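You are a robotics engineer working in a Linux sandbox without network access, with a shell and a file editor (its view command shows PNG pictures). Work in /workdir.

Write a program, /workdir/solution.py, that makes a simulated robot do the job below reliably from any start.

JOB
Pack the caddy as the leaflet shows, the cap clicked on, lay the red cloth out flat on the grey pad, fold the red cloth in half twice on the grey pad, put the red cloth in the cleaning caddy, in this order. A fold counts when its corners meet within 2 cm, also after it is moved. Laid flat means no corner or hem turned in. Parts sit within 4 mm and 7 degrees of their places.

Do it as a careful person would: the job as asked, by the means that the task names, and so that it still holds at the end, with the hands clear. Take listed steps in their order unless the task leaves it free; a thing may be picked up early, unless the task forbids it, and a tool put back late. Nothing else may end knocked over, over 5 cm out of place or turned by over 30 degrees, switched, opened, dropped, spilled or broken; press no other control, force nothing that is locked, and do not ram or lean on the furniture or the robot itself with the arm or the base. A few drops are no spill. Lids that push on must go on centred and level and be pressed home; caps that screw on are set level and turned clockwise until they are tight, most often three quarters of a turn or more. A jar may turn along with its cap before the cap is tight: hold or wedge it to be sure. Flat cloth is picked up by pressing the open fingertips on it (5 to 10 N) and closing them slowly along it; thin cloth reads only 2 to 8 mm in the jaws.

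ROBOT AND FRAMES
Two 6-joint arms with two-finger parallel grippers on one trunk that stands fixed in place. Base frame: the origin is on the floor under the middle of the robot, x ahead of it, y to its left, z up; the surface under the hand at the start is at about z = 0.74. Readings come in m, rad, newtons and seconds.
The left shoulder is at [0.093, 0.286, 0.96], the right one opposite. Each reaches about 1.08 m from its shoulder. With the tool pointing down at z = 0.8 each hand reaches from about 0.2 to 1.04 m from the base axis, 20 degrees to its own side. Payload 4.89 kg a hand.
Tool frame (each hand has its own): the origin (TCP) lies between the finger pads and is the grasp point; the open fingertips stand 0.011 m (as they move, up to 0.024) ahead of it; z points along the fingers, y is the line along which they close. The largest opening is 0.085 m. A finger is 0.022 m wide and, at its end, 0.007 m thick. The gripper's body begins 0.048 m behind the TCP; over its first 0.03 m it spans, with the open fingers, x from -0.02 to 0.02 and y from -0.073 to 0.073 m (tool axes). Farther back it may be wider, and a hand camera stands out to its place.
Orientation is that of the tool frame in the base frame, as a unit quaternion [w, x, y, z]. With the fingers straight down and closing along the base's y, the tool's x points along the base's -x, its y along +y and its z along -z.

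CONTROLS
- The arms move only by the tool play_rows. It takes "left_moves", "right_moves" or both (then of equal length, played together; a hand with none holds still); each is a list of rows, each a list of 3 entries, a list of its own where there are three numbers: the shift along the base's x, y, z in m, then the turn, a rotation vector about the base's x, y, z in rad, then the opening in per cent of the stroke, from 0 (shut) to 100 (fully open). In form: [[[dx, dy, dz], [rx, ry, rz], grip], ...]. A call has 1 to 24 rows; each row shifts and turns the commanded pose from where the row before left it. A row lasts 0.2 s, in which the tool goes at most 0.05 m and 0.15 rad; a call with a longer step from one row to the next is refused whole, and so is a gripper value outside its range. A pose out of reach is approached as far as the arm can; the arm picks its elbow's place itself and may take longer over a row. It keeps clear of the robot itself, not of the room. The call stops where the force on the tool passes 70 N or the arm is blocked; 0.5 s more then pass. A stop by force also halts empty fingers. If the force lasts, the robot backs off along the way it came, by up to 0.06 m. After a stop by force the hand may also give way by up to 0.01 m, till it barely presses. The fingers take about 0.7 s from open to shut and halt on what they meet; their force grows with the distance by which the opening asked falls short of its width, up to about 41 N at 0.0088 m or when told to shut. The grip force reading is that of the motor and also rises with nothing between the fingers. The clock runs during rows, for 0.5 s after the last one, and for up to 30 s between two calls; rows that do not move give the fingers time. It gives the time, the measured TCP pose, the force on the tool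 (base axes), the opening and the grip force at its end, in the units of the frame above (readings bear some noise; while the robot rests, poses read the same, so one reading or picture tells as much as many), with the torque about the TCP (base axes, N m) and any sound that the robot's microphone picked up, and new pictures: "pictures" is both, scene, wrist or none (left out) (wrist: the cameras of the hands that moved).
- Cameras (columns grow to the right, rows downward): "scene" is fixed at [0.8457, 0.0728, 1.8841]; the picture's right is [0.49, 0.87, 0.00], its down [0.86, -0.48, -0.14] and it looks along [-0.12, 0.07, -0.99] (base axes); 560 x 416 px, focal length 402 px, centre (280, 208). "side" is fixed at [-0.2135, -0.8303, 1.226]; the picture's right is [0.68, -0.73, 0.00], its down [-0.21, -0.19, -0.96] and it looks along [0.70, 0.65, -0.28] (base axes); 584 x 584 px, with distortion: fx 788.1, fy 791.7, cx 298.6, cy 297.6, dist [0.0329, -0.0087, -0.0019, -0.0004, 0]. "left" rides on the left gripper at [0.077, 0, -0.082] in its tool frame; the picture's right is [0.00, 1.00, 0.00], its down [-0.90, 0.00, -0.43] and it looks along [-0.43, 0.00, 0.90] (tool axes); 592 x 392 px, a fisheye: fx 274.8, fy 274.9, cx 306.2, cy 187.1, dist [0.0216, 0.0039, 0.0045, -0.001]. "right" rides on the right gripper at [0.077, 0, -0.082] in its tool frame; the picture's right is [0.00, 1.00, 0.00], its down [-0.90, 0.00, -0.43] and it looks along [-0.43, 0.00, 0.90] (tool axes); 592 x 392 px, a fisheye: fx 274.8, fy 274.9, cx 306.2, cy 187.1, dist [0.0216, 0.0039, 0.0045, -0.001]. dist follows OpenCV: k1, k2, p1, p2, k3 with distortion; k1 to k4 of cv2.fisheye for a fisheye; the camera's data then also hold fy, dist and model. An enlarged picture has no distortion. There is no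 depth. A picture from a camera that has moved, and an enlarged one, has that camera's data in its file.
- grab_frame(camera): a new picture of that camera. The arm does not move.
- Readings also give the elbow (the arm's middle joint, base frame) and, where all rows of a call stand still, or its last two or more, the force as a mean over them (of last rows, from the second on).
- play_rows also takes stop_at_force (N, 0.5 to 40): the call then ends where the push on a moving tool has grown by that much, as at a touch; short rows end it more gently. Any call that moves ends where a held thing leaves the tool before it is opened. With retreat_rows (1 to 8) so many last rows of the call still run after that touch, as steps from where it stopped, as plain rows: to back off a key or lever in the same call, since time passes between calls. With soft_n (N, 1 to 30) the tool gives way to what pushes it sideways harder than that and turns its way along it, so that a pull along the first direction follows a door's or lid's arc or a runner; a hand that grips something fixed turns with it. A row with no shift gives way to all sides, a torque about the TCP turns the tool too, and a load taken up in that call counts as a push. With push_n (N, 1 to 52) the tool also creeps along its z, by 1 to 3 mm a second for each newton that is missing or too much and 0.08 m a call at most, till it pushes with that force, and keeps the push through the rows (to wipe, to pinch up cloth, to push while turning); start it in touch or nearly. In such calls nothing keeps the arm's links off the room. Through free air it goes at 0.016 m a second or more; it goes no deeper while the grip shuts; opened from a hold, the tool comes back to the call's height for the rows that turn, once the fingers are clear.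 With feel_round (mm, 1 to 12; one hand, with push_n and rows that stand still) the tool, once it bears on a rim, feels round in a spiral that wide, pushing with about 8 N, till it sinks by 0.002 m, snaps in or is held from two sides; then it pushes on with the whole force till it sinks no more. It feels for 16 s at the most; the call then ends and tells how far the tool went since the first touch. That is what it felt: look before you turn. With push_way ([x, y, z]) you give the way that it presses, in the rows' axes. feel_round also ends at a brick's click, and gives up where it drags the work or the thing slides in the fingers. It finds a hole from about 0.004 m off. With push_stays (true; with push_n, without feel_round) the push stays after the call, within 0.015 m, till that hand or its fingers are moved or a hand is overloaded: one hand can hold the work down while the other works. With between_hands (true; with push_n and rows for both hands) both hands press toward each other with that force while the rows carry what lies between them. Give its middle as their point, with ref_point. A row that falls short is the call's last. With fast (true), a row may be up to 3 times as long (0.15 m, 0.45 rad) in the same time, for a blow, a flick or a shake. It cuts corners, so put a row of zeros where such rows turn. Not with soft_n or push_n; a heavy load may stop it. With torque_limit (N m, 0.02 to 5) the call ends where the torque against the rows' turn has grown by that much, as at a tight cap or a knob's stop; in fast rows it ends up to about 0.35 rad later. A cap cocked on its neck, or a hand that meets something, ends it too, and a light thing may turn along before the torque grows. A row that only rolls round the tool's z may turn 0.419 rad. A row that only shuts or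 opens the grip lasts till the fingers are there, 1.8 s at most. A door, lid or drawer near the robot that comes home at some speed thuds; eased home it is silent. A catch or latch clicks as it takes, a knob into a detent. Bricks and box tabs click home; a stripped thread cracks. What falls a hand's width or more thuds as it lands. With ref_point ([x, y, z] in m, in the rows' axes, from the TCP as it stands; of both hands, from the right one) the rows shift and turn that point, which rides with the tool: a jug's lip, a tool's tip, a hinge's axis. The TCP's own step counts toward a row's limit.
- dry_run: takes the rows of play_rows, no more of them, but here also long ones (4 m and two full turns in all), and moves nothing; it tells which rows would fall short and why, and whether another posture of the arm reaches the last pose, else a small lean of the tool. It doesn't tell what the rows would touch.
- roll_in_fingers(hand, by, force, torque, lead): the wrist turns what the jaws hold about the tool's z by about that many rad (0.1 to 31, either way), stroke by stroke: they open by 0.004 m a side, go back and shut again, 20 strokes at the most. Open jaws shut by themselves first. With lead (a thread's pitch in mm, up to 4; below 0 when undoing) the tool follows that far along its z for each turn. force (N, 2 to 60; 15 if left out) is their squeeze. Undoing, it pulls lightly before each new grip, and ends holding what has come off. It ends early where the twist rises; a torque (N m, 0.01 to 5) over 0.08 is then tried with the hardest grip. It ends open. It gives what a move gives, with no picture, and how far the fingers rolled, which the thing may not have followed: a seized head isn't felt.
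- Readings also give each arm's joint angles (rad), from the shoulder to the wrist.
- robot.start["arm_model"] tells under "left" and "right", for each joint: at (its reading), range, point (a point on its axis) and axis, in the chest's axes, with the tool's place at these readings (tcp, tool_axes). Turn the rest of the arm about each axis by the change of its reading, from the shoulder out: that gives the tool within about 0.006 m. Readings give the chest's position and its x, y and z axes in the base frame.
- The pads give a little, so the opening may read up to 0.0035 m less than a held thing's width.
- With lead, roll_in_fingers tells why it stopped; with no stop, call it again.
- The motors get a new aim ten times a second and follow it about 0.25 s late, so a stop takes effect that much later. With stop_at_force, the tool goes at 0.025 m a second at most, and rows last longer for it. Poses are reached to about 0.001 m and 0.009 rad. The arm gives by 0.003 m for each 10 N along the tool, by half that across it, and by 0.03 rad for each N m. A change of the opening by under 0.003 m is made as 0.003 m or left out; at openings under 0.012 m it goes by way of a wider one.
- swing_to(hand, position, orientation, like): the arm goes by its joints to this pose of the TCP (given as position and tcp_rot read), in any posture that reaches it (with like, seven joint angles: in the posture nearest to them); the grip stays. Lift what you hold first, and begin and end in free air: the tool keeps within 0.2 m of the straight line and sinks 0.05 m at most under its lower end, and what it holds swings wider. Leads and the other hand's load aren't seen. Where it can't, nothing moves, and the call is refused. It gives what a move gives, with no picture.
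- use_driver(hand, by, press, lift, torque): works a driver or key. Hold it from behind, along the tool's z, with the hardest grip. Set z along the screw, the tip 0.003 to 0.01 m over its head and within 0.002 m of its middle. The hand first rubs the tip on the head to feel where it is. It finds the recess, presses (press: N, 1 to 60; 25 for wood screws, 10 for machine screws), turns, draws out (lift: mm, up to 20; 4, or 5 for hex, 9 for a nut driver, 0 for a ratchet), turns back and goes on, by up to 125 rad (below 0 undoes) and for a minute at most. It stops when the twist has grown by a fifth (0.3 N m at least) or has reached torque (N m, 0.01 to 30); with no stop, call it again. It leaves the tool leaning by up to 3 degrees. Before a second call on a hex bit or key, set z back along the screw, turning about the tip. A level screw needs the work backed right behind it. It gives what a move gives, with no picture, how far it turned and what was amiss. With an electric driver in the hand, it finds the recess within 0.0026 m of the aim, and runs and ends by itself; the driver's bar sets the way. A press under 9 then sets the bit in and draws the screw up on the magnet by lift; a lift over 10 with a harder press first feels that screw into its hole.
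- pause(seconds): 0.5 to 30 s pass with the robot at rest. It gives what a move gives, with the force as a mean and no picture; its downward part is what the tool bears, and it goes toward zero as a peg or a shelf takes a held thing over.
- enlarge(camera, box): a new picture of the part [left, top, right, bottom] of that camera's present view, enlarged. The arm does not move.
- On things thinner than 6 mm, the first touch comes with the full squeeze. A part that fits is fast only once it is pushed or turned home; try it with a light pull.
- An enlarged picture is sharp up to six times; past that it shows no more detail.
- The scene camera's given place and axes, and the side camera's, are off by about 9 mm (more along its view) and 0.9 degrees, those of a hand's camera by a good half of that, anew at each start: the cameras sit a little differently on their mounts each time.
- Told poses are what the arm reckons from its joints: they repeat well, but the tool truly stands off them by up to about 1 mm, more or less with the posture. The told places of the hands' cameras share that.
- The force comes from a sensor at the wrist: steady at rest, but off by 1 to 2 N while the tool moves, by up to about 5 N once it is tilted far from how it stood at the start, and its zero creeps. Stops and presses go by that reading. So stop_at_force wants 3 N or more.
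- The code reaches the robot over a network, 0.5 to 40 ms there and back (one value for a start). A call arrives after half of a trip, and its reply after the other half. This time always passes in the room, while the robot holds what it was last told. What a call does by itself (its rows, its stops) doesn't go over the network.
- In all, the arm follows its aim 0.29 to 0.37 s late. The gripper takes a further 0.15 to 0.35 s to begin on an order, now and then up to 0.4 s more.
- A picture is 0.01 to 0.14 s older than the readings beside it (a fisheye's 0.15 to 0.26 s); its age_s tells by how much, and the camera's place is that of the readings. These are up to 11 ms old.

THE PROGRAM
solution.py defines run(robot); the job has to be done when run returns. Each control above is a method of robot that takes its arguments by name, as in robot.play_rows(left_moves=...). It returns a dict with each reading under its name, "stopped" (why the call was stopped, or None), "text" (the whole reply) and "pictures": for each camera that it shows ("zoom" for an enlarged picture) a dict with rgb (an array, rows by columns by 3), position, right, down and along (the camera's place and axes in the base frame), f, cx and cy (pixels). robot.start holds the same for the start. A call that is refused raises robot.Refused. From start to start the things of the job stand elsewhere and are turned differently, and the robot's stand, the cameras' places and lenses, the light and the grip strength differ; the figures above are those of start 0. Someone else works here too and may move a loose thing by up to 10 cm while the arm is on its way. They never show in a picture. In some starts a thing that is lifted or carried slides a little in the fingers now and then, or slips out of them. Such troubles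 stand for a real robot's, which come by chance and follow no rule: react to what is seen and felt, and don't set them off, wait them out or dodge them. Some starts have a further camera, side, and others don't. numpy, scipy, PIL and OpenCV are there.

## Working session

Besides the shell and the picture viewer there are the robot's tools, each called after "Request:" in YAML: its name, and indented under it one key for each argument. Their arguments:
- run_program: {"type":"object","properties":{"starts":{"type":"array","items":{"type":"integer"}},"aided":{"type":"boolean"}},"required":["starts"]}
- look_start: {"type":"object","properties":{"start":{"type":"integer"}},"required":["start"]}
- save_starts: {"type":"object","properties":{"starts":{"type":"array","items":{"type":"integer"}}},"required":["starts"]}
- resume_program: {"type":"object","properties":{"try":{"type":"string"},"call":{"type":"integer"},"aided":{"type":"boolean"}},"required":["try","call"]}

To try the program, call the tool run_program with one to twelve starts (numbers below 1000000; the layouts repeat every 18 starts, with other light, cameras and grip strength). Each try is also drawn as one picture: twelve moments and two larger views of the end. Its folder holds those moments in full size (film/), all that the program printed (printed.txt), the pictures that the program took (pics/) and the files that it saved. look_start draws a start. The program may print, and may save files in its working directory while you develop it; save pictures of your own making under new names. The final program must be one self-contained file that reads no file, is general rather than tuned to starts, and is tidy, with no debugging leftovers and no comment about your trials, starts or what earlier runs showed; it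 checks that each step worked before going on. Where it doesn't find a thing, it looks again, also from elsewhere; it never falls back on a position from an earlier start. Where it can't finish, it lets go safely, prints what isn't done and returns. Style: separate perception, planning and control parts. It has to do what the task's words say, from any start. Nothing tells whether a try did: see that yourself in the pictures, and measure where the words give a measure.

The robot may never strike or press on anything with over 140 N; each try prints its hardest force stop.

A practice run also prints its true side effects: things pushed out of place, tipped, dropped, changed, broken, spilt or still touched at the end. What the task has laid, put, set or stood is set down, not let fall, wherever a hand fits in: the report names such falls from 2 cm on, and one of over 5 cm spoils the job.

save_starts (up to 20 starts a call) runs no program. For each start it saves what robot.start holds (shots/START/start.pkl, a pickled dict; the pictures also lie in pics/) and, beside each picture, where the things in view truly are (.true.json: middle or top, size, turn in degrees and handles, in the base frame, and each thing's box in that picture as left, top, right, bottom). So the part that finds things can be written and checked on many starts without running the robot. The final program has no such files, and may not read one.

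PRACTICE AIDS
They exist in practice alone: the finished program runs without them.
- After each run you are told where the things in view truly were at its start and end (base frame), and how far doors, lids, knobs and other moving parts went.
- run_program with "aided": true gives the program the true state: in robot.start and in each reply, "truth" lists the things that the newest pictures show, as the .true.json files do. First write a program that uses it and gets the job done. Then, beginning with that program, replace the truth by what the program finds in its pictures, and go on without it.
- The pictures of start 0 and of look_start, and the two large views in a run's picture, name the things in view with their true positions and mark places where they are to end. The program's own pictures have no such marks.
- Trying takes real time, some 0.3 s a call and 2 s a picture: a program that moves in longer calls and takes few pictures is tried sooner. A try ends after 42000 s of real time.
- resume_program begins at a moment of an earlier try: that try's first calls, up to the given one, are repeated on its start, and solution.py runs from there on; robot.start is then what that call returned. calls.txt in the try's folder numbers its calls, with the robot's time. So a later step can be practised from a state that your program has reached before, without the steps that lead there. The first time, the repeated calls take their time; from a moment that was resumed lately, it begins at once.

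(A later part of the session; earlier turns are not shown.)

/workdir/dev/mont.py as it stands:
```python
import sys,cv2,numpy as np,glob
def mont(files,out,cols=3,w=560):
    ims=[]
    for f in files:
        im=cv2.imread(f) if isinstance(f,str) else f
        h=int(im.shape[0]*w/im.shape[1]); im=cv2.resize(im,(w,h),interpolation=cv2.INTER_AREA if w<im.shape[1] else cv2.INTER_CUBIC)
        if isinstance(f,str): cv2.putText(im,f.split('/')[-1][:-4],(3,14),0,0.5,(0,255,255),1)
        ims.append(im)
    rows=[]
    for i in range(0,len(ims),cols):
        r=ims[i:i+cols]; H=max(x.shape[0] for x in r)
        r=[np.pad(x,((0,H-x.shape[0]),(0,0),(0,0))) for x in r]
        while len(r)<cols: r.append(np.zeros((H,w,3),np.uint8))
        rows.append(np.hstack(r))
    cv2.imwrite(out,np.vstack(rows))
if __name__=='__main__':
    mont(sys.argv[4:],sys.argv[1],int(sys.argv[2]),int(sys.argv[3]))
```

View /workdir/v/a.png

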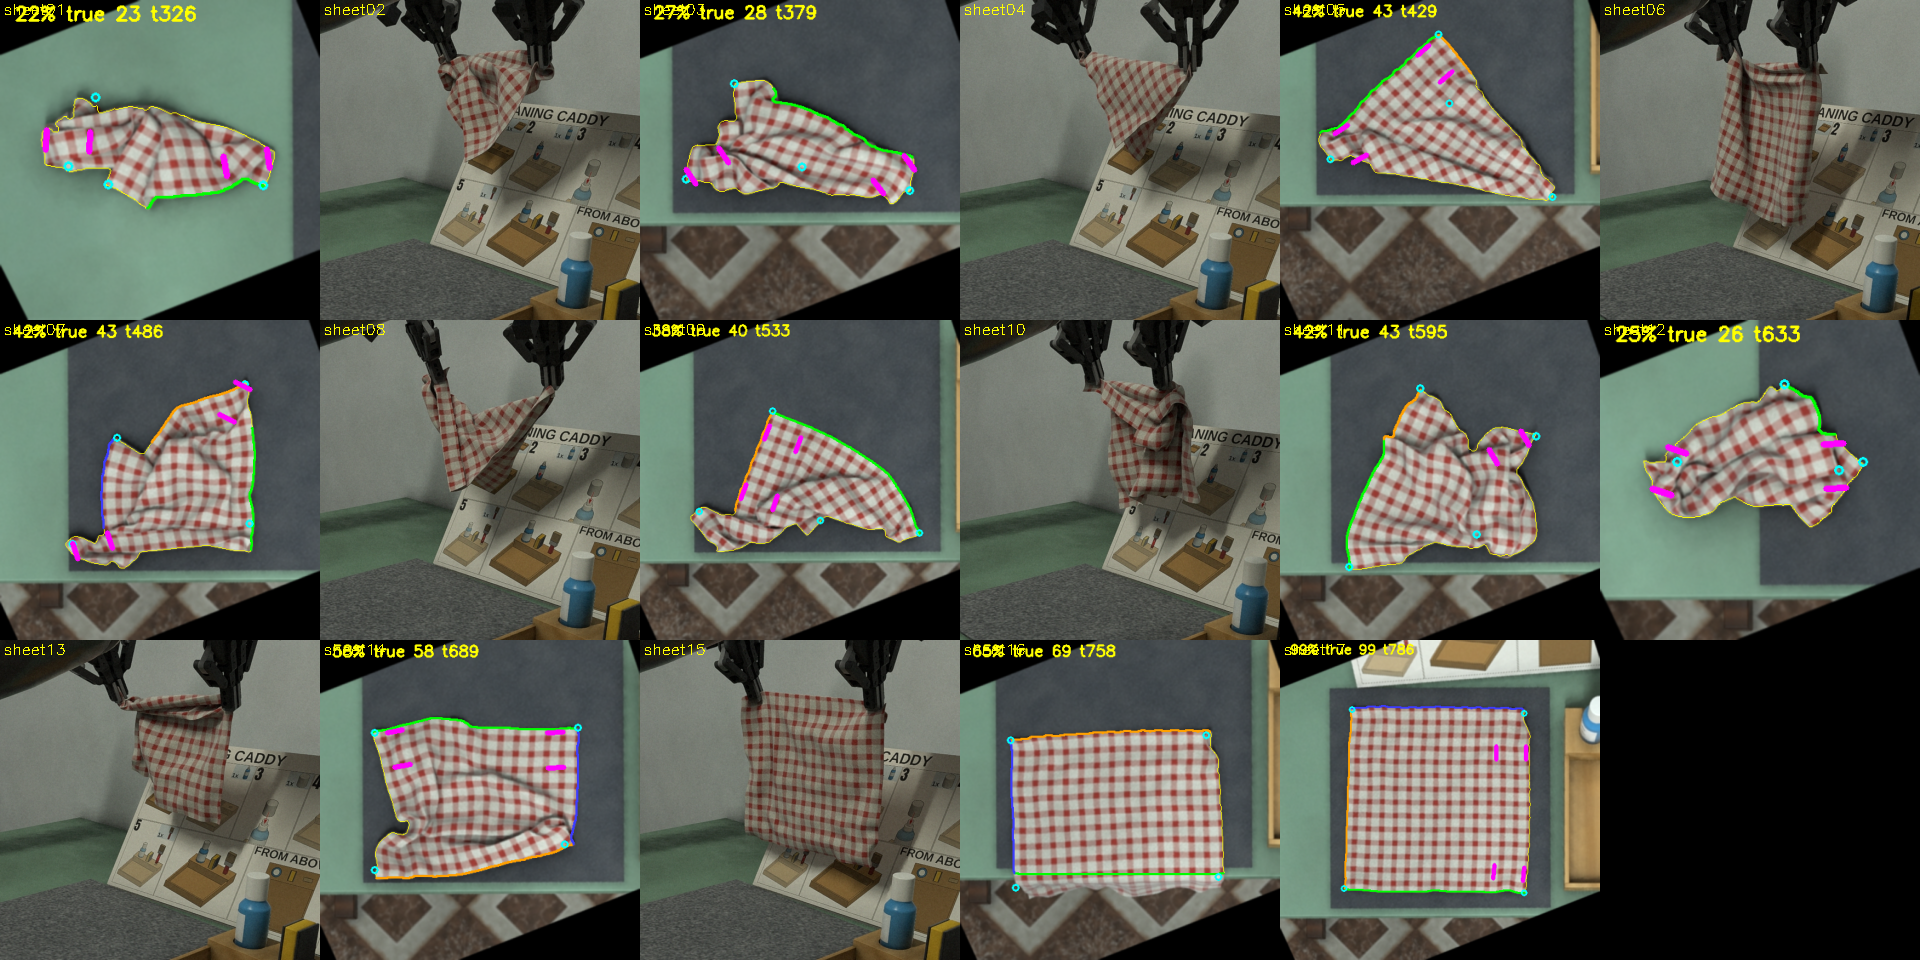

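View /workdir/v/b.png

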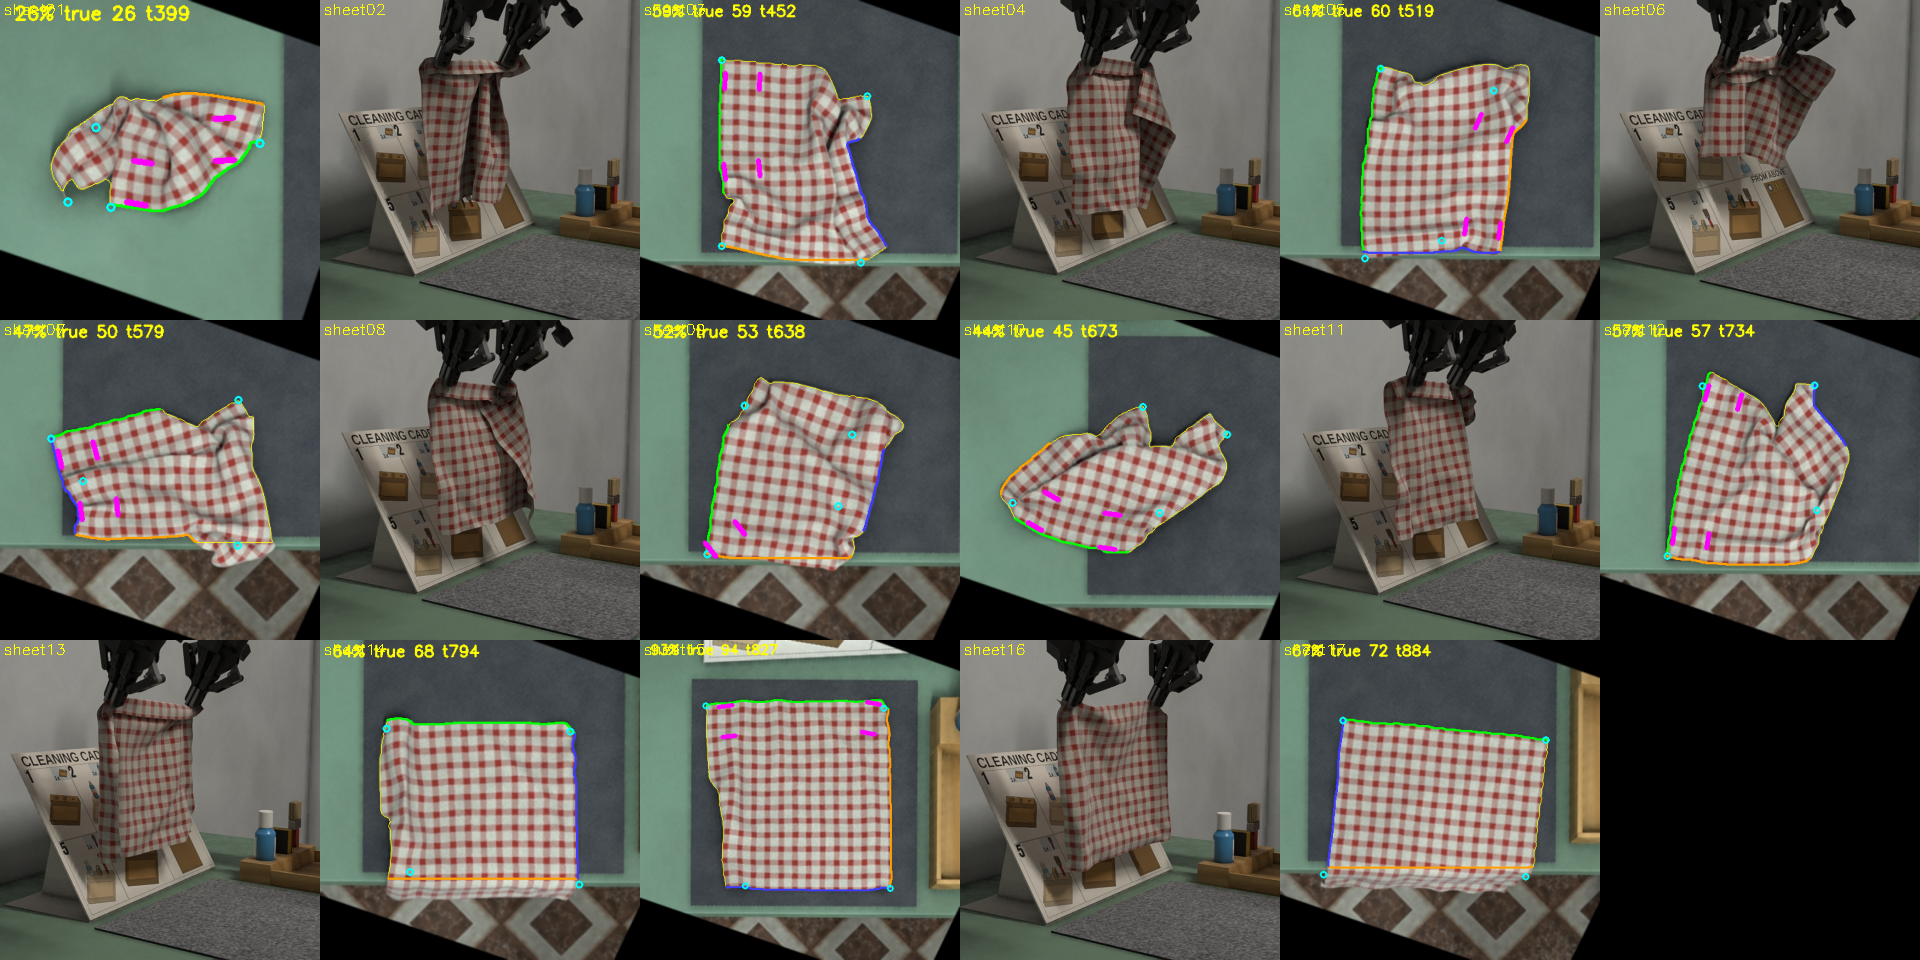

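View /workdir/v/c.png

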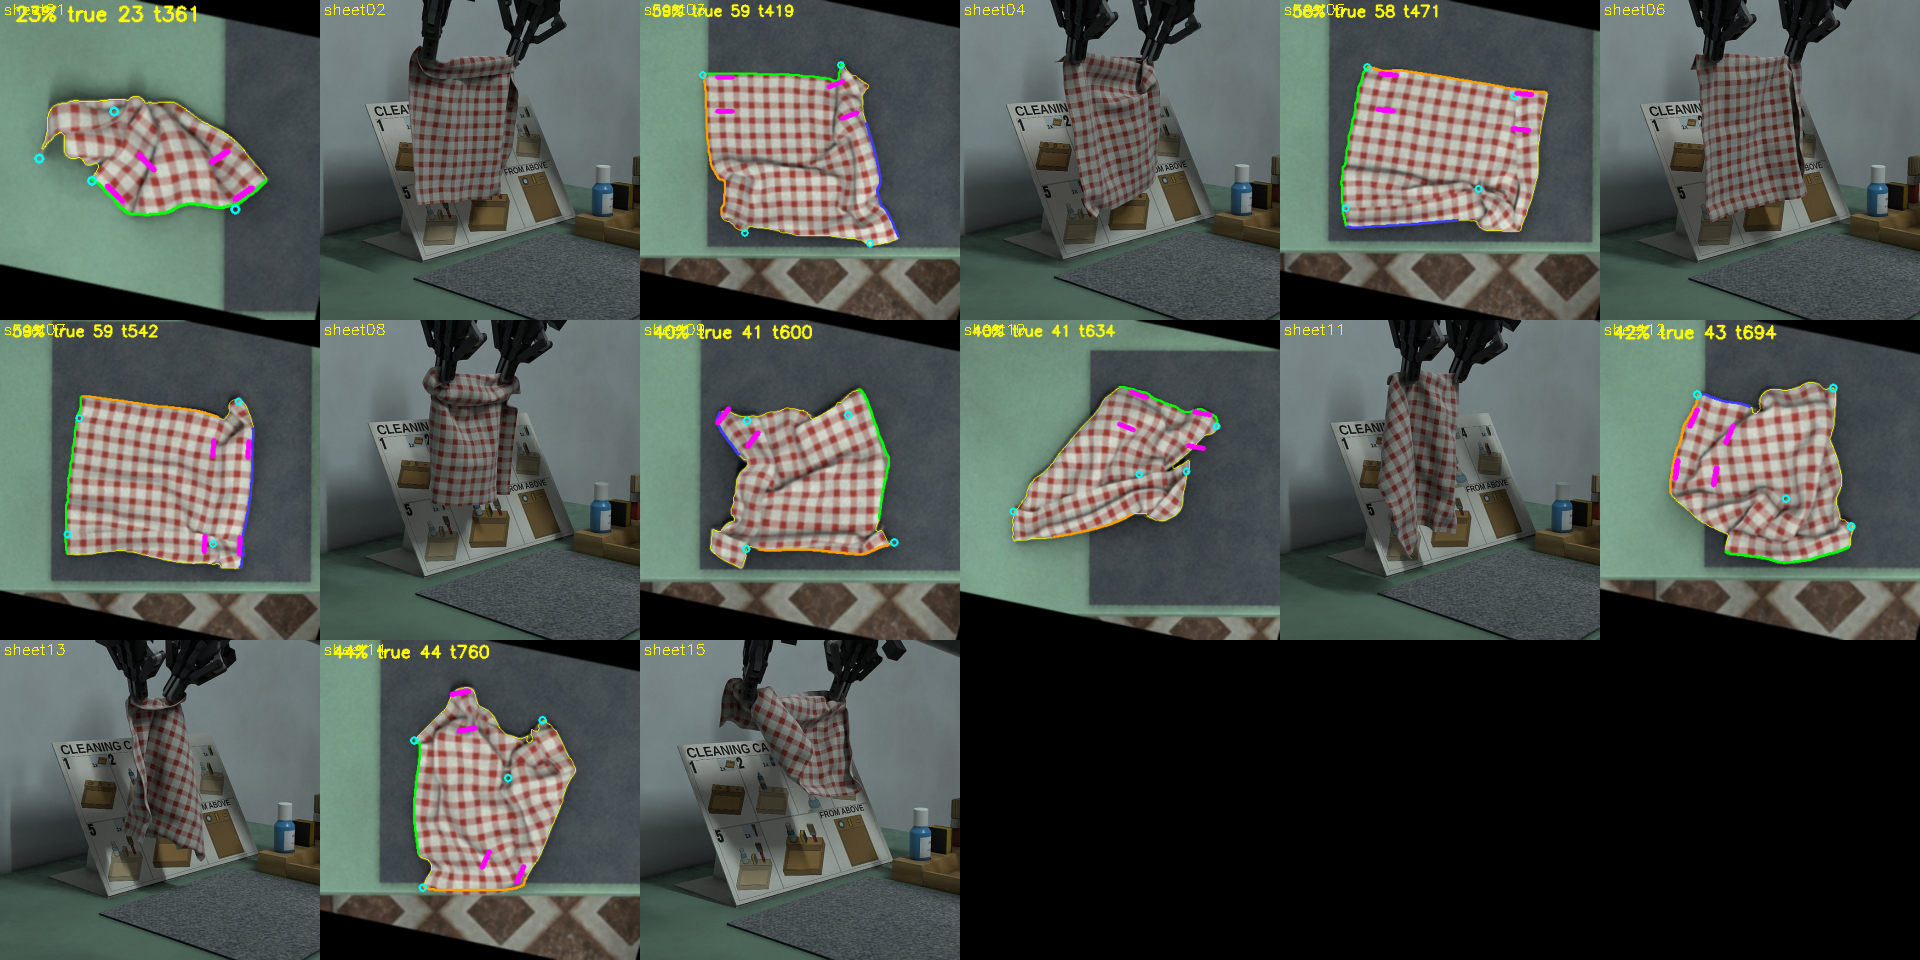

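```bash
cd /workdir; python3 dev/mont.py v/a.png 5 384 runs/031_start1/tip1[2-4]*.png runs/031_start1/sheet1[34].png runs/031_start9/tip0[7-9]*.png runs/031_start9/sheet0[89].png runs/031_start10/tip09*.png runs/031_start12/sheet13.png; sed -n '/PLAN cost 1.6 way \[ 1/,$p' runs/031_start12/log.txt | cut -c1-210 | head -60
```

```text
  PLAN cost 1.6 way [ 1. -0.  0.]  l [ 0.799 -0.022  0.746] yaw -3.13 lean 0.14 draw -0 -> [0.8  0.04 0.75] swing 1.56 lean 0.14 r [ 0.688 -0.023  0.746] yaw 0.01 lean 0.56 draw 0 -> [ 0.8  -0.07  0.75] swing 1
    t719.3 15  r [ 0.6346 -0.0232  0.8315] gap 60.4 gf 0 F [-0.9  0.4 -0.7]  
    t725.8 31  l [0.7239 0.0953 0.8641] gap 41.6 gf 0 F [ 0.3 -0.5 -0.4]  
    t728.1 31  l [ 0.8033 -0.0231  0.8094] gap 41.6 gf 0 F [0.3 0.1 0. ]  
    t731.2 4 {'stop_at_force': 5.0} l [ 0.8026 -0.0221  0.7735] gap 41.6 gf 0 F [ 1.  -0.4  0.4]  
    t733.1 6 {'push_n': 7.0} l [ 0.8027 -0.0228  0.7678] gap 42.0 gf 0 F [0.3 0.5 7.9]  
  press left F 7.9 off 2 z 0.7464
    t743.2 13  l [ 0.803  -0.0232  0.7693] gap 3.2 gf 6 F [ 0.6 -1.3  7. ]  
    t744.7 4  l [ 0.8021 -0.0226  0.7836] gap 2.8 gf 5 F [ 0.7 -0.1 -0.8]  
  PINCHED ['l gap 2.8 gf 5']
    t746.8 3  l [ 0.8024 -0.0213  0.8078] gap 48.0 gf 0 F [ 0.7 -0.1 -0.5]  
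    t748.8 4 {'stop_at_force': 5.0} l [ 0.8022 -0.0222  0.7737] gap 48.0 gf 0 F [ 0.6 -0.6  0.4]  
    t750.8 6 {'push_n': 7.0} l [ 0.8021 -0.0223  0.7671] gap 48.4 gf 1 F [ 1.3 -0.4  6.3]  
  press left F 6.3 off -16 z 0.7467
    t755.7 13  l [ 0.8026 -0.0227  0.7697] gap 3.2 gf 44 F [0.8 0.3 7.1]  
    t757.3 4  l [ 0.802  -0.0223  0.7836] gap 2.8 gf 44 F [ 0.5 -0.2 -0.9]  
  PINCHED ['l gap 2.8 gf 44']
    t758.6 3  l [ 0.8019 -0.0217  0.8068] gap 54.4 gf 0 F [ 0.4 -0.3 -0.6]  
    t760.7 4 {'stop_at_force': 5.0} l [ 0.8016 -0.0216  0.7724] gap 54.4 gf 0 F [ 0.7 -0.2  0.3]  
    t762.6 6 {'push_n': 7.0} l [ 0.8021 -0.0218  0.7663] gap 54.8 gf 1 F [-0.7  0.2  6.6]  
  press left F 6.6 off -10 z 0.7470
    t767.7 13  l [ 0.8019 -0.022   0.7702] gap 3.2 gf 44 F [ 1.2 -0.2  5.4]  
    t769.3 4  l [ 0.8017 -0.0222  0.7852] gap 3.2 gf 44 F [ 0.6 -0.2 -0.6]  
  PINCHED ['l gap 3.2 gf 44']
    t771.6 8  l [ 0.7901 -0.0215  0.841 ] gap 3.2 gf 44 F [ 0.5 -0.3 -0.6]  
    t774.3 10  r [ 0.6759 -0.0224  0.7805] gap 60.4 gf 0 F [-0.5  0.1 -0.6]  
    t778.0 1  r [ 0.6759 -0.0224  0.7805] gap 4.0 gf 26 F [-0.3  0.5 -0.8]  
  PINCHED ['l gap 3.2 gf 44', 'r gap 4.0 gf 26']
    t780.3 8  l [ 0.8034 -0.0217  0.8413] gap 3.2 gf 44 F [-0.1 -0.4  0.1] r [ 0.6837 -0.0222  0.8409] gap 4.0 gf 26 F [ 0.2  0.9 -0.8]  
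  PINCHED ['l gap 3.2 gf 44', 'r gap 4.0 gf 26']
    t785.5 22  l [0.5349 0.0443 0.9348] gap 3.2 gf 44 F [0.7 0.2 0.5] r [ 0.5339 -0.0732  0.9359] gap 3.6 gf 44 F [0.3 1.1 0.6]  
  SHOT up 0.08 [[549, -77, 829], [545, -72, 827], [528, -77, 827], [527, -79, 840]] 0.974 ['l gap 3.2 gf 44', 'r gap 3.6 gf 44']
    t790.2 14  l [0.6394 0.0447 0.8007] gap 3.2 gf 44 F [ 0.4 -1.  -0.2] r [ 0.6398 -0.0739  0.801 ] gap 3.6 gf 44 F [0.5 0.1 0.9]  
  SHOT comb 0.15 [[580, -81, 721], [574, -78, 723], [569, -83, 727], [575, -85, 737]] 0.835 ['l gap 3.2 gf 44', 'r gap 3.6 gf 45']
    t794.4 12  l [0.8093 0.0444 0.7747] gap 3.2 gf 44 F [ 0.3 -0.8  1. ] r [ 0.8092 -0.0735  0.7763] gap 4.0 gf 44 F [-0.6  0.7  6.7]  
  SHOT down 0.2 [[723, -81, 746], [722, -78, 747], [722, -84, 754], [728, -84, 754]] 0.808 ['l gap 3.2 gf 44', 'r gap 4.0 gf 44']
    t797.9 1  l [0.8095 0.0445 0.7744] gap 22.0 gf 0 F [ 1.2 -0.7 -0.5] r [ 0.8096 -0.0737  0.7766] gap 21.6 gf 0 F [1.2 0.6 1.1]  
    t800.1 6  l [0.8517 0.0453 0.7747] gap 22.0 gf 0 F [ 0.5 -0.7  0.1] r [ 0.8522 -0.0753  0.7729] gap 22.0 gf 0 F [-0.4  1.1  3.9]  
    t801.0 1  l [0.8502 0.0456 0.8144] gap 22.0 gf 0 F [ 0.6 -0.9  0.2] r [ 0.8506 -0.0755  0.8141] gap 21.6 gf 0 F [0.  0.1 0.7]  
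    t805.8 20  l [0.4492 0.4996 1.0493] gap 22.0 gf 0 F [0.5 0.  0.1]  
    t810.5 20  r [ 0.4498 -0.5004  1.0493] gap 21.6 gf 0 F [0.1 0.8 0.8]  
overview caddy err [-0.2  0.7 -0.5] yaw -0.1/-90.0 heap (array([ 0.8062, -0.0027,  0.7699]), array([0.0772, 0.0732, 0.03  ]))
SHEET 13  area 0.248 true 0.26 [[724, -68, 746], [724, -65, 749], [723, -68, 757], [731, -71, 756]] hems ['283/192', '149/141', '151/106'] t812 real 4920
  QUAD [[870, -88], [886, 50], [744, 85], [723, -69]] len [139. 147. 154. 149.] blunt [2. 8. 3. 2.] dents [6. 6. 2. 2.] bulge 2
FOLD 2 None pairs 01 4 12 9 23 9 30 13 02 11 13 12
CHECKPOINT fold2 t 811.6 pics 91 real 4920
  PLAN cost 0.0 way [-0. -1.  0.]  r [ 0.845 -0.016  0.746] yaw 1.46 lean 0.12 draw 21 -> [ 0.74  -0.373  0.753] swing -1.46 lean 0.00
    t817.0 18  r [ 0.8673 -0.0199  0.8093] gap 41.6 gf 0 F [0.2 0.6 0.4]  
    t819.1 4 {'stop_at_force': 5.0} r [ 0.8678 -0.0202  0.7759] gap 41.6 gf 0 F [0.2 0.7 1.2]  
    t821.0 6 {'push_n': 7.0} r [ 0.8677 -0.0201  0.7693] gap 41.6 gf 0 F [-0.4  0.3  3.6]  
    t822.9 6 {'push_n': 7.0} r [ 0.8681 -0.0201  0.769 ] gap 42.0 gf 0 F [-0.2 -0.4  6.6]  
  press right F 6.6 off -9 z 0.7475
Traceback (most recent call last):
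  File "solution.py", line 2881, in run
    job.work()
    ~~~~~~~~^^
  File "solution.py", line 2850, in work
    return self.see_to_cloth()
           ~~~~~~~~~~~~~~~~~^^
  File "solution.py", line 2864, in see_to_cloth
```

View /workdir/v/a.png

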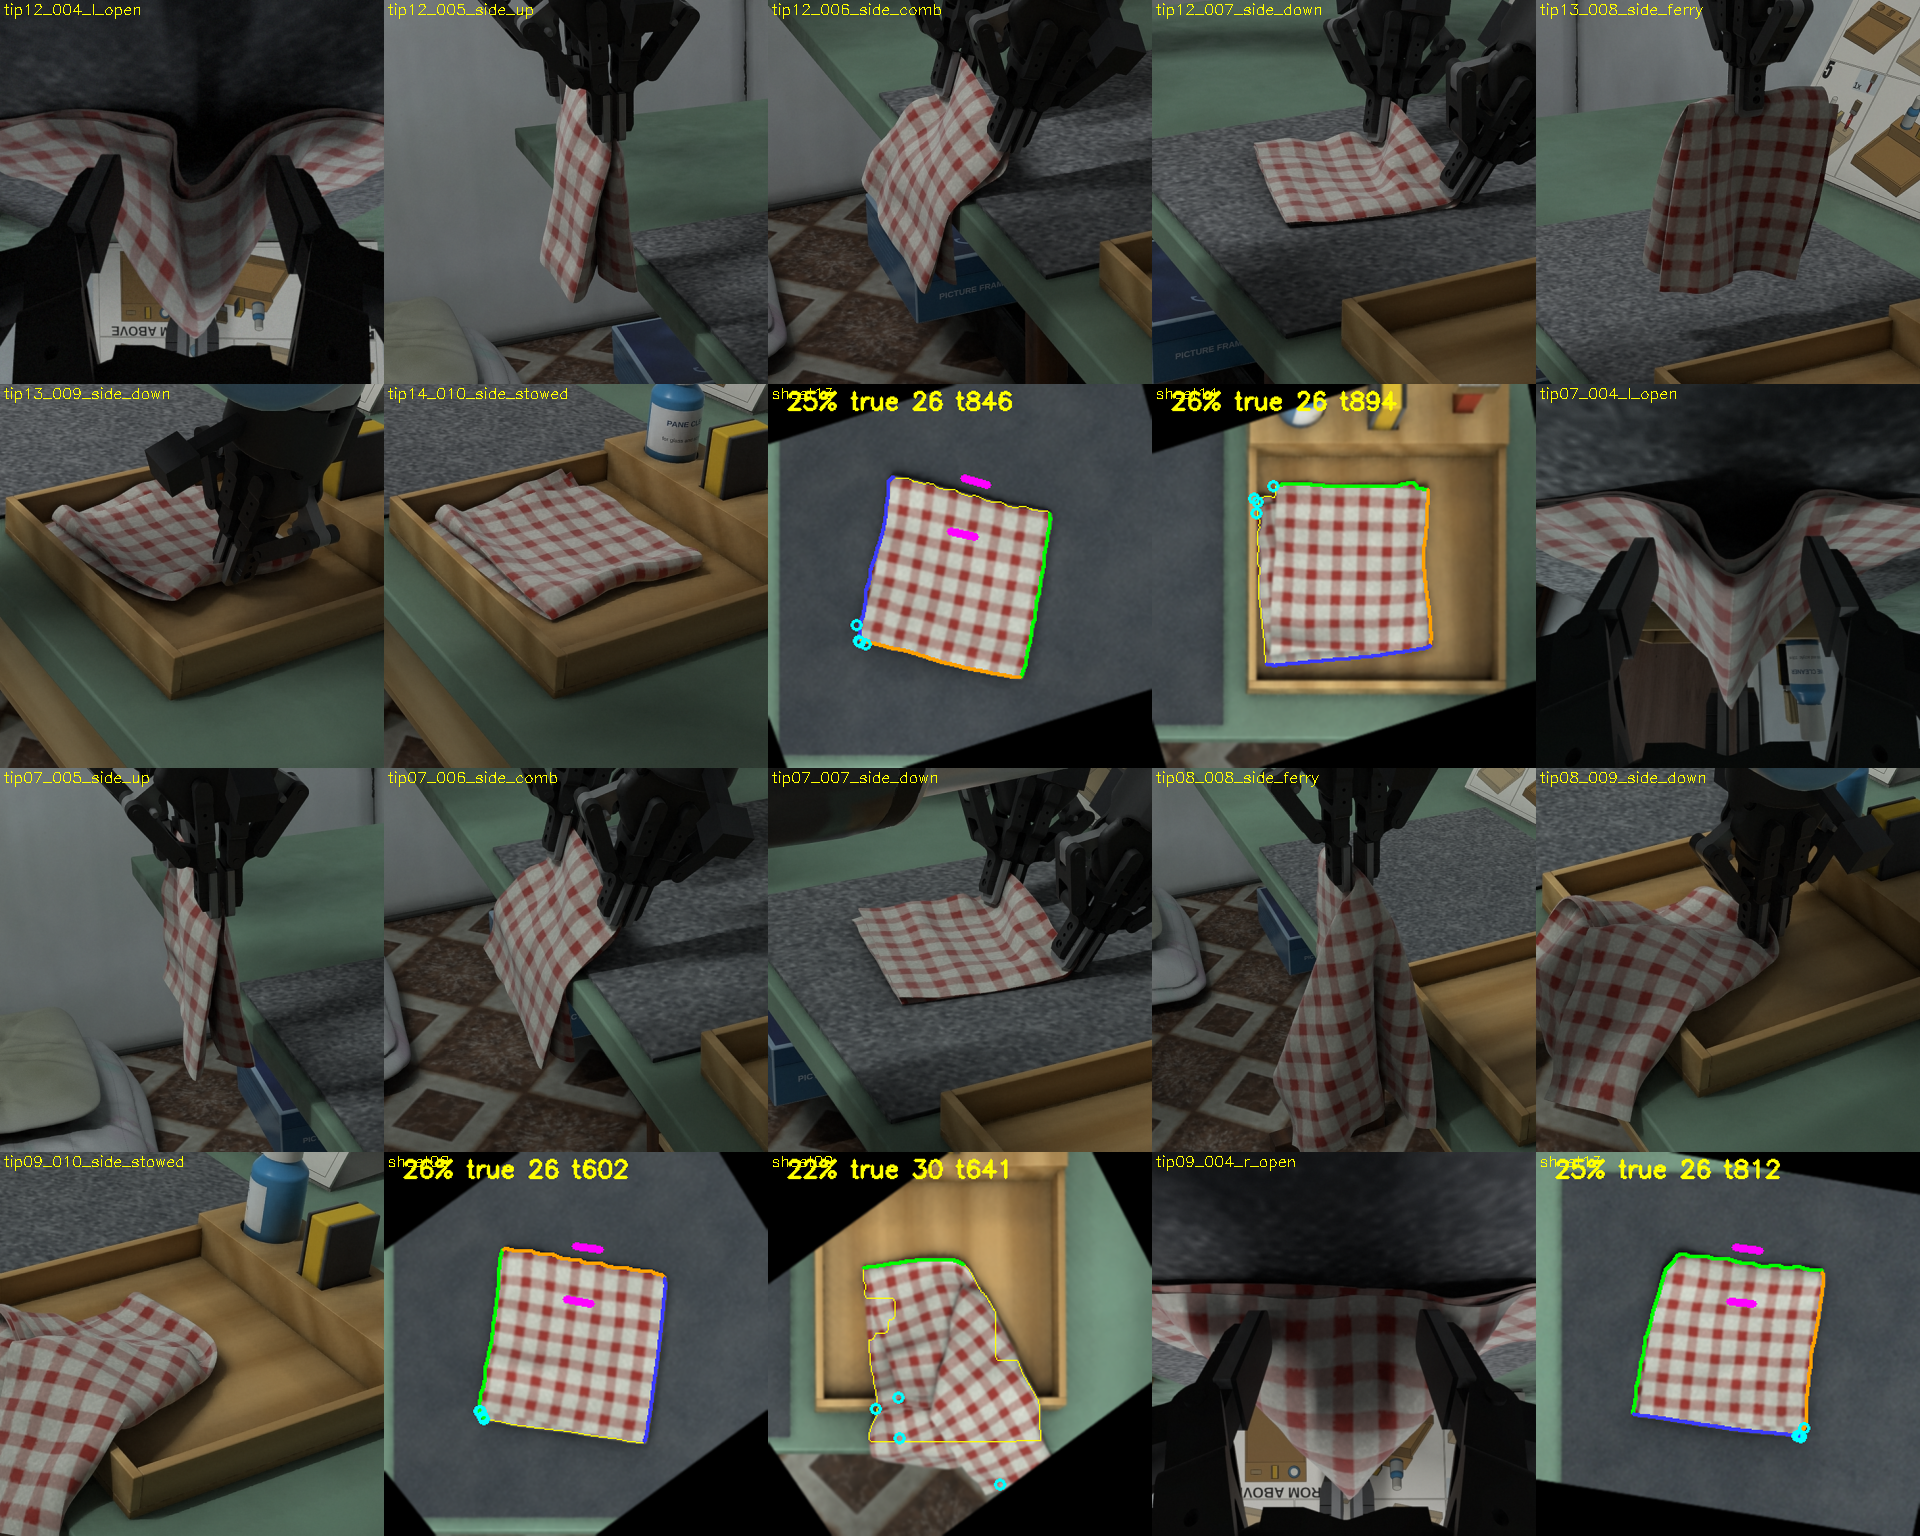

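```bash
cd /workdir; sed -n '/def stowing/,/def poses/p' v/src_ctx8/60_holds.py; for n in 0 1 2 4 6 7 11 12 14 15 16 17; do echo "== $n $(grep START runs/030_start$n/log.txt | grep -o "'stow': [0-9]")"; sed -n '/^FOLD 2/,/^STOWED/p' runs/030_start$n/log.txt | grep -E "FOLD|PINCHED|SHOT|STOWED|TROUBLE" | cut -c1-170 | head -8; done
```

```text
    def stowing(self, quad, spine, first):
        """How to lift the folded cloth by the edge that is its spine and lay it in the tray."""
        caddy, out, carries = self.room.caddy, quad.outs[spine], []
        kind = P["stow"]
        point = quad.midpoint(spine) - {1: 0.03, 2: 0.0, 3: 0.014, 4: 0.012, 5: 0.014}[kind] * out
        ways, ahead, hang = [caddy.R[:, 1], -caddy.R[:, 1]], {1: 0.044, 2: 0.075, 3: 0.06, 4: 0.062, 5: 0.06}[kind], 0.135
        if kind == 2:
            out = unit(out + quad.outs[first])
            point, hang = quad.middle + 0.075 * out, 0.18
            ways = [caddy.R @ heading(a * math.pi / 4) for a in (1, 3, 5, 7)]
        if kind == 5:
            point = point + 0.03 * quad.outs[first]
        for way in ways:
            R = turn(UP * (bearing(way) - bearing(out)))
            goal = caddy.apply(Caddy.TRAY_MIDDLE + 0.007 * UP) + R @ at_height(point - quad.middle, 0.0) - 0.012 * (kind == 4) * way
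            line = bearing(out) + (0.0 if kind in (1, 4) else math.pi / 2)
            carries += self.carries({"right": [Pinch(point, line, tilt=0.08 * (kind == 4) * np.cross(UP, out))]}, Pose(goal - R @ point, R), way,
                                    abs(bearing(R[:, 0])))
        for carry in carries:
            carry.hang = hang
            if kind == 4:
                carry.end = {h: hold.tilted(0.25 * np.cross(UP, carry.way)) for h, hold in carry.end.items()}
                carry.hang = 0.12
        return self.feasible(carries, lambda c: self.ferrying(c, c.start) + self.bedding(c, self.ferrying(c, c.start)[-1]))

    @staticmethod
    def ferrying(carry, holds):
        """The holds by which the folded cloth rises and goes over to the tray."""
        up, over = shifted(holds, (carry.hang + 0.03) * UP), carry.hanging(carry.end, min(carry.hang - 0.01, 0.15), carry.hang + 0.05)
        return course(holds, up, 9) + course(up, over, 15)

    @staticmethod
    def bedding(carry, holds):
        """The holds by which the folded cloth, which hangs over the tray, is laid in it."""
        over = carry.hanging(carry.end, min(carry.hang - 0.01, 0.15), carry.hang + 0.05)
        down = shifted(over, -0.06 * UP)
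        return course(holds, over, 3) + course(over, down, 5) + course(down, carry.end, 14, 1.3)

    def poses(self, holds, gap=0.0):
== 0 'stow': 4
FOLD 2 None pairs 01 51 12 89 23 13 30 60 02 68 13 80
  PINCHED ['r gap 4.5 gf 9']
  SHOT ferry 0.09 [[674, -376, 803], [707, -360, 839], [673, -403, 795], [676, -410, 810]] 0.943 ['l gap 21.9 gf 0', 'r gap 4.5 gf 8']
  SHOT stowed 0.24 [[666, -335, 751], [703, -334, 759], [667, -386, 750], [676, -386, 760]] 0.769 ['l gap 21.9 gf 0', 'r gap 42.0 gf 0']
STOWED pairs 01 38 12 64 23 13 30 53 02 51 13 59
== 1 'stow': 2
FOLD 2 its outline is ragged pairs 01 15 12 4 23 32 30 42 02 15 13 35
  PINCHED ['r gap 3.5 gf 9']
  SHOT ferry 0.15 [[863, -331, 845], [824, -398, 819], [803, -386, 807], [759, -390, 807]] 1.004 ['l gap 21.6 gf 0', 'r gap 3.5 gf 8']
  SHOT stowed 0.23 [[794, -365, 747], [816, -424, 747], [800, -392, 749], [755, -393, 747]] 0.784 ['l gap 21.6 gf 0', 'r gap 42.5 gf 0']
STOWED pairs 01 63 12 36 23 45 30 48 02 28 13 68
== 2 'stow': 5
FOLD 2 None pairs 01 36 12 27 23 14 30 22 02 33 13 29
  PINCHED ['r gap 4.5 gf 41']
  SHOT ferry 0.12 [[731, -239, 801], [716, -205, 836], [730, -189, 816], [732, -211, 804]] 0.952 ['l gap 22.4 gf 0', 'r gap 3.8 gf 41']
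== 4 'stow': 4
== 6 'stow': 2
== 7 'stow': 5
== 11 'stow': 4
FOLD 2 None pairs 01 17 12 9 23 71 30 58 02 13 13 71
  PINCHED ['r gap 6.0 gf 11']
  SHOT ferry 0.07 [[661, -322, 799], [673, -342, 796], [659, -343, 808], [668, -320, 820]] 0.952 ['l gap 21.6 gf 0', 'r gap 4.8 gf 26']
  SHOT stowed 0.24 [[665, -318, 747], [672, -315, 749], [668, -334, 747], [670, -286, 747]] 0.781 ['l gap 21.6 gf 0', 'r gap 41.6 gf 0']
STOWED pairs 01 8 12 20 23 48 30 32 02 16 13 29
== 12 'stow': 2
== 14 'stow': 5
FOLD 2 None pairs 01 18 12 13 23 21 30 4 02 18 13 21
  PINCHED ['r gap 2.0 gf 23']
  PINCHED ['r gap 6.0 gf 18']
  SHOT ferry 0.11 [[745, -380, 820], [738, -362, 820], [727, -372, 843], [746, -384, 831]] 0.965 ['l gap 22.0 gf 0', 'r gap 6.0 gf 17']
  SHOT stowed 0.19 [[725, -320, 747], [753, -283, 753], [702, -299, 747], [726, -317, 750]] 0.794 ['l gap 22.0 gf 0', 'r gap 42.5 gf 0']
STOWED pairs 01 47 12 54 23 30 30 4 02 31 13 44
== 15 'stow': 4
FOLD 2 its sides measure [164, 145, 140, 152] mm pairs 01 37 12 6 23 42 30 15 02 36 13 45
  PINCHED ['r gap 3.4 gf 30']
  SHOT ferry 0.09 [[672, -365, 790], [687, -393, 795], [682, -399, 790], [681, -344, 798]] 0.943 ['l gap 21.7 gf 0', 'r gap 3.4 gf 30']
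  SHOT stowed 0.24 [[674, -364, 749], [686, -383, 748], [683, -392, 747], [669, -361, 758]] 0.774 ['l gap 21.7 gf 0', 'r gap 41.4 gf 0']
STOWED pairs 01 22 12 10 23 36 30 11 02 29 13 30
== 16 'stow': 2
FOLD 2 None pairs 01 47 12 8 23 8 30 49 02 51 13 5
  PINCHED ['r gap 2.9 gf 11']
  PINCHED ['r gap 4.4 gf 41']
  SHOT ferry 0.11 [[837, -243, 856], [866, -234, 885], [870, -234, 875], [867, -243, 863]] 1.006 ['l gap 22.4 gf 0', 'r gap 4.4 gf 41']
  SHOT stowed 0.19 [[799, -297, 747], [797, -294, 758], [817, -298, 752], [819, -309, 748]] 0.79 ['l gap 22.4 gf 0', 'r gap 42.1 gf 0']
STOWED pairs 01 12 12 21 23 12 30 23 02 19 13 28
== 17 'stow': 5
```

```bash
cd /workdir; cat dev/mk.py; cat dev/f2.py | head -40; grep -n "CHECKPOINT" runs/031_start9/log.txt; awk '$2>580 && $2<606' runs/031_start9/calls.txt; ls runs/031_start9/*.pkl | grep cp_; cat dev/src/50_kin.py
```

```text
"""mk.py run cp body.py : build a resumable test"""
import sys,pickle,subprocess
d=open(f'/workdir/runs/{sys.argv[1]}/cp_{sys.argv[2]}.pkl','rb').read()
body=open(sys.argv[3]).read()
open('/tmp/body.py','w').write('CP=%r\n'%d+'''
def run(robot):
    open('cp.pkl','wb').write(CP)
    try:
        room, rig, survey = resumed(robot, 'cp.pkl'); LIMIT[0] = rig.reading['time_s'] + 500
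        body(rig, room, survey)
    except Exception:
        log(traceback.format_exc())
'''+body)
subprocess.run(['python3','build.py','dbg.py','/tmp/body.py'])
def body(rig, room, survey):
    f = Folder(rig, room, survey); q = quad_seen(f, 'fold1')
    e = f.fold(q, (0, 2), 3); q = quad_seen(f, 'fold2'); log(corner_spread(rig)); checkpoint(rig, 'folded')
    f.stow(q, e, 3); q = quad_seen(f, 'stowed'); log(corner_spread(rig))
21:CHECKPOINT begin t 66.9 pics 12 real 147
75:CHECKPOINT bottle t 138.7 pics 24 real 323
126:CHECKPOINT cap t 213.7 pics 37 real 529
160:CHECKPOINT eraser t 275.5 pics 45 real 715
195:CHECKPOINT brush t 322.9 pics 55 real 853
264:CHECKPOINT flat t 467.3 pics 68 real 1713
292:CHECKPOINT fold1 t 529.9 pics 71 real 2084
324:CHECKPOINT fold2 t 601.9 pics 75 real 2816
304 580.8 s play_rows
305 581.8 s pause
306 581.8 s enlarge
307 585.1 s play_rows
308 586.1 s pause
309 586.1 s enlarge
310 589.0 s play_rows
311 591.0 s play_rows
312 592.0 s play_rows
313 596.5 s play_rows
314 600.9 s play_rows
315 601.9 s pause
316 602.0 s grab_frame
317 602.5 s enlarge
318 602.6 s enlarge
runs/031_start9/cp_begin.pkl
runs/031_start9/cp_bottle.pkl
runs/031_start9/cp_brush.pkl
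runs/031_start9/cp_cap.pkl
runs/031_start9/cp_eraser.pkl
runs/031_start9/cp_flat.pkl
runs/031_start9/cp_fold1.pkl
runs/031_start9/cp_fold2.pkl
# ======================================================================================
# Planning: what the arms reach and what they would touch
# ======================================================================================

def finger_reach(gap):
    """How far the fingertips stand ahead of the TCP at this opening."""
    return 0.024 - 0.013 * (min(gap, STROKE) / STROKE) ** 2.4


@functools.lru_cache(maxsize=64)
def hand_balls(gap):
    """Balls (x, y, z, radius) that fill the gripper and its camera, in tool axes."""
    tip, side = finger_reach(gap), gap / 2
    balls = [(0.0, 0.0, z, 0.041) for z in (-0.095, -0.13, -0.17, -0.21, -0.25)]
    balls += [(0.084, 0.0, -0.095, 0.024), (0.055, 0.0, -0.11, 0.014), (-0.04, 0.0, -0.085, 0.02),
              (0.0, 0.0, -0.068, 0.022)]
    for y in (1, -1):
        for x in (0.006, -0.006):
            balls += [(x, y * (side + 0.004), tip - back, 0.005) for back in (0.005, 0.014)]
        balls += [(0.0, y * (side + 0.007), tip - 0.03, 0.012),
                  (0.0, y * (side + 0.014), tip - 0.05, 0.017),
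                  (0.0, y * (0.034 + side * 0.5), -0.055, 0.02),
                  (0.0, y * 0.048, -0.08, 0.022)]
    return np.array(balls)


def placed_balls(tool, gap):
    balls = hand_balls(round(gap, 3))
    return np.column_stack([tool.apply(balls[:, :3]), balls[:, 3]])


def ball_gap(a, b):
    """The least free distance between two sets of balls."""
    if not len(a) or not len(b):
        return 1.0
    return float((cdist(a[:, :3], b[:, :3]) - a[:, 3:] - b[:, 3]).min())


class ArmModel:
    """Closed-form posture of one arm for a tool pose, with the elbow up."""

    def __init__(self, model, chest):
        point, axis = np.array(model["point"]), np.array(model["axis"])
        across = unit(axis[1])
        in_plane = np.eye(3) - np.outer(across, across)
        self.base = chest + point[0]
        self.offset = (point[5] - point[0]) @ across
        self.upper = np.linalg.norm(in_plane @ (point[3] - point[1]))
        self.fore = np.linalg.norm(in_plane @ (point[4] - point[3]))
        self.link = abs((point[6] - point[5]) @ unit(axis[5]))
        self.hand = abs((np.array(model["tcp"]) - point[5]) @ unit(axis[6]))
        self.roll_limit = model["range"][6][1]

    def wrist(self, pose):
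        """The wrist's place, its link's direction, the axis across the arm, the forearm's end."""
        ax, ay, az = pose.R[:, 2]
        wrist = pose.p - self.hand * pose.R[:, 2] - self.base
        radius = max(math.hypot(wrist[0], wrist[1]), abs(self.offset) + 1e-3)
        swing = bearing(wrist) - math.asin(self.offset / radius)
        cx, cy = -math.sin(swing), math.cos(swing)
        link = np.array([-az * cy, az * cx, ax * cy - ay * cx])
        across = np.array([cx, cy, 0.0])
        return wrist, link, across, wrist - self.link * unit(link) - self.offset * across

    def posture(self, pose):
        """Spare length of the arm (m), roll of the wrist, its bend off the singular pose."""
        _, link, _, joint = self.wrist(pose)
        roll = math.atan2(link @ pose.R[:, 1], -link @ pose.R[:, 0])
        return self.upper + self.fore - np.linalg.norm(joint), roll, np.linalg.norm(link)

    def roll(self, pose):
        return self.posture(pose)[1]

    def reaches(self, pose, spare=0.012):
        left, roll, bend = self.posture(pose)
        return spare < left < 0.55 and abs(roll) < self.roll_limit - 0.05 and bend > 0.35

    def balls(self, pose, gap):
        """Balls that fill the hand, the wrist and the arm."""
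        wrist, link, across, joint = self.wrist(pose)
        link = unit(link)
        span = min(np.linalg.norm(joint), self.upper + self.fore - 1e-6)
        along = (span ** 2 + self.upper ** 2 - self.fore ** 2) / (2 * span)
        elbow = unit(joint) * along + np.cross(unit(joint), across) * math.sqrt(
            max(self.upper ** 2 - along ** 2, 0.0))
        inward = self.offset * across
        bend = wrist - self.link * link
        links = ((wrist, bend - 0.02 * link, 0.042, 4), (bend, joint - 0.15 * inward, 0.042, 5),
                 (joint, elbow, 0.045, 9), (elbow, elbow + inward * 1.1, 0.062, 4),
                 (elbow + inward, inward, 0.06, 7))
        parts = [np.column_stack([np.linspace(a, b, n) + self.base, np.full(n, r)])
                 for a, b, r, n in links]
        return np.vstack([placed_balls(pose, gap)] + parts)

    def rolled(self, point, along, roll):
        """The pose at this point, with the fingers along this direction and the wrist at this roll."""
        link = unit(self.wrist(Pose(point, np.column_stack([along] * 3)))[1])
        x = -math.cos(roll) * link - math.sin(roll) * np.cross(along, link)
        return Pose(point, np.column_stack([x, np.cross(along, x), along]))

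    def drawn_in(self, pose, least=0.0):
        """The pose, shifted toward the arm's base by that much or as far as it takes to reach it."""
        spare, roll, _ = self.posture(pose)
        if spare > 0.006 and not least:
            return pose
        inward = unit(at_height(self.base - pose.p, 0.0))
        for shift in np.arange(least, 0.5, 0.01):
            near = self.rolled(pose.p + shift * inward, pose.R[:, 2], roll)
            if self.posture(near)[0] > 0.006:
                break
        return near

    def outward(self, point):
        """The heading in which the hand points when the arm stretches to this point."""
        away = np.asarray(point)[:2] - self.base[:2]
        return bearing(away) - 0.5 * math.asin(self.offset / np.linalg.norm(away))

    def easy_pose(self, point, yaw=None, least=0.0, spare=0.02):
        """The most upright pose at this point that the arm reaches."""
        yaw = self.outward(point) if yaw is None else yaw
        for lean in np.arange(least, 1.45, 0.03):
            pose = Pose(point, tool_axes(yaw, lean))
            if self.reaches(pose, spare):
                return pose
        return None
```

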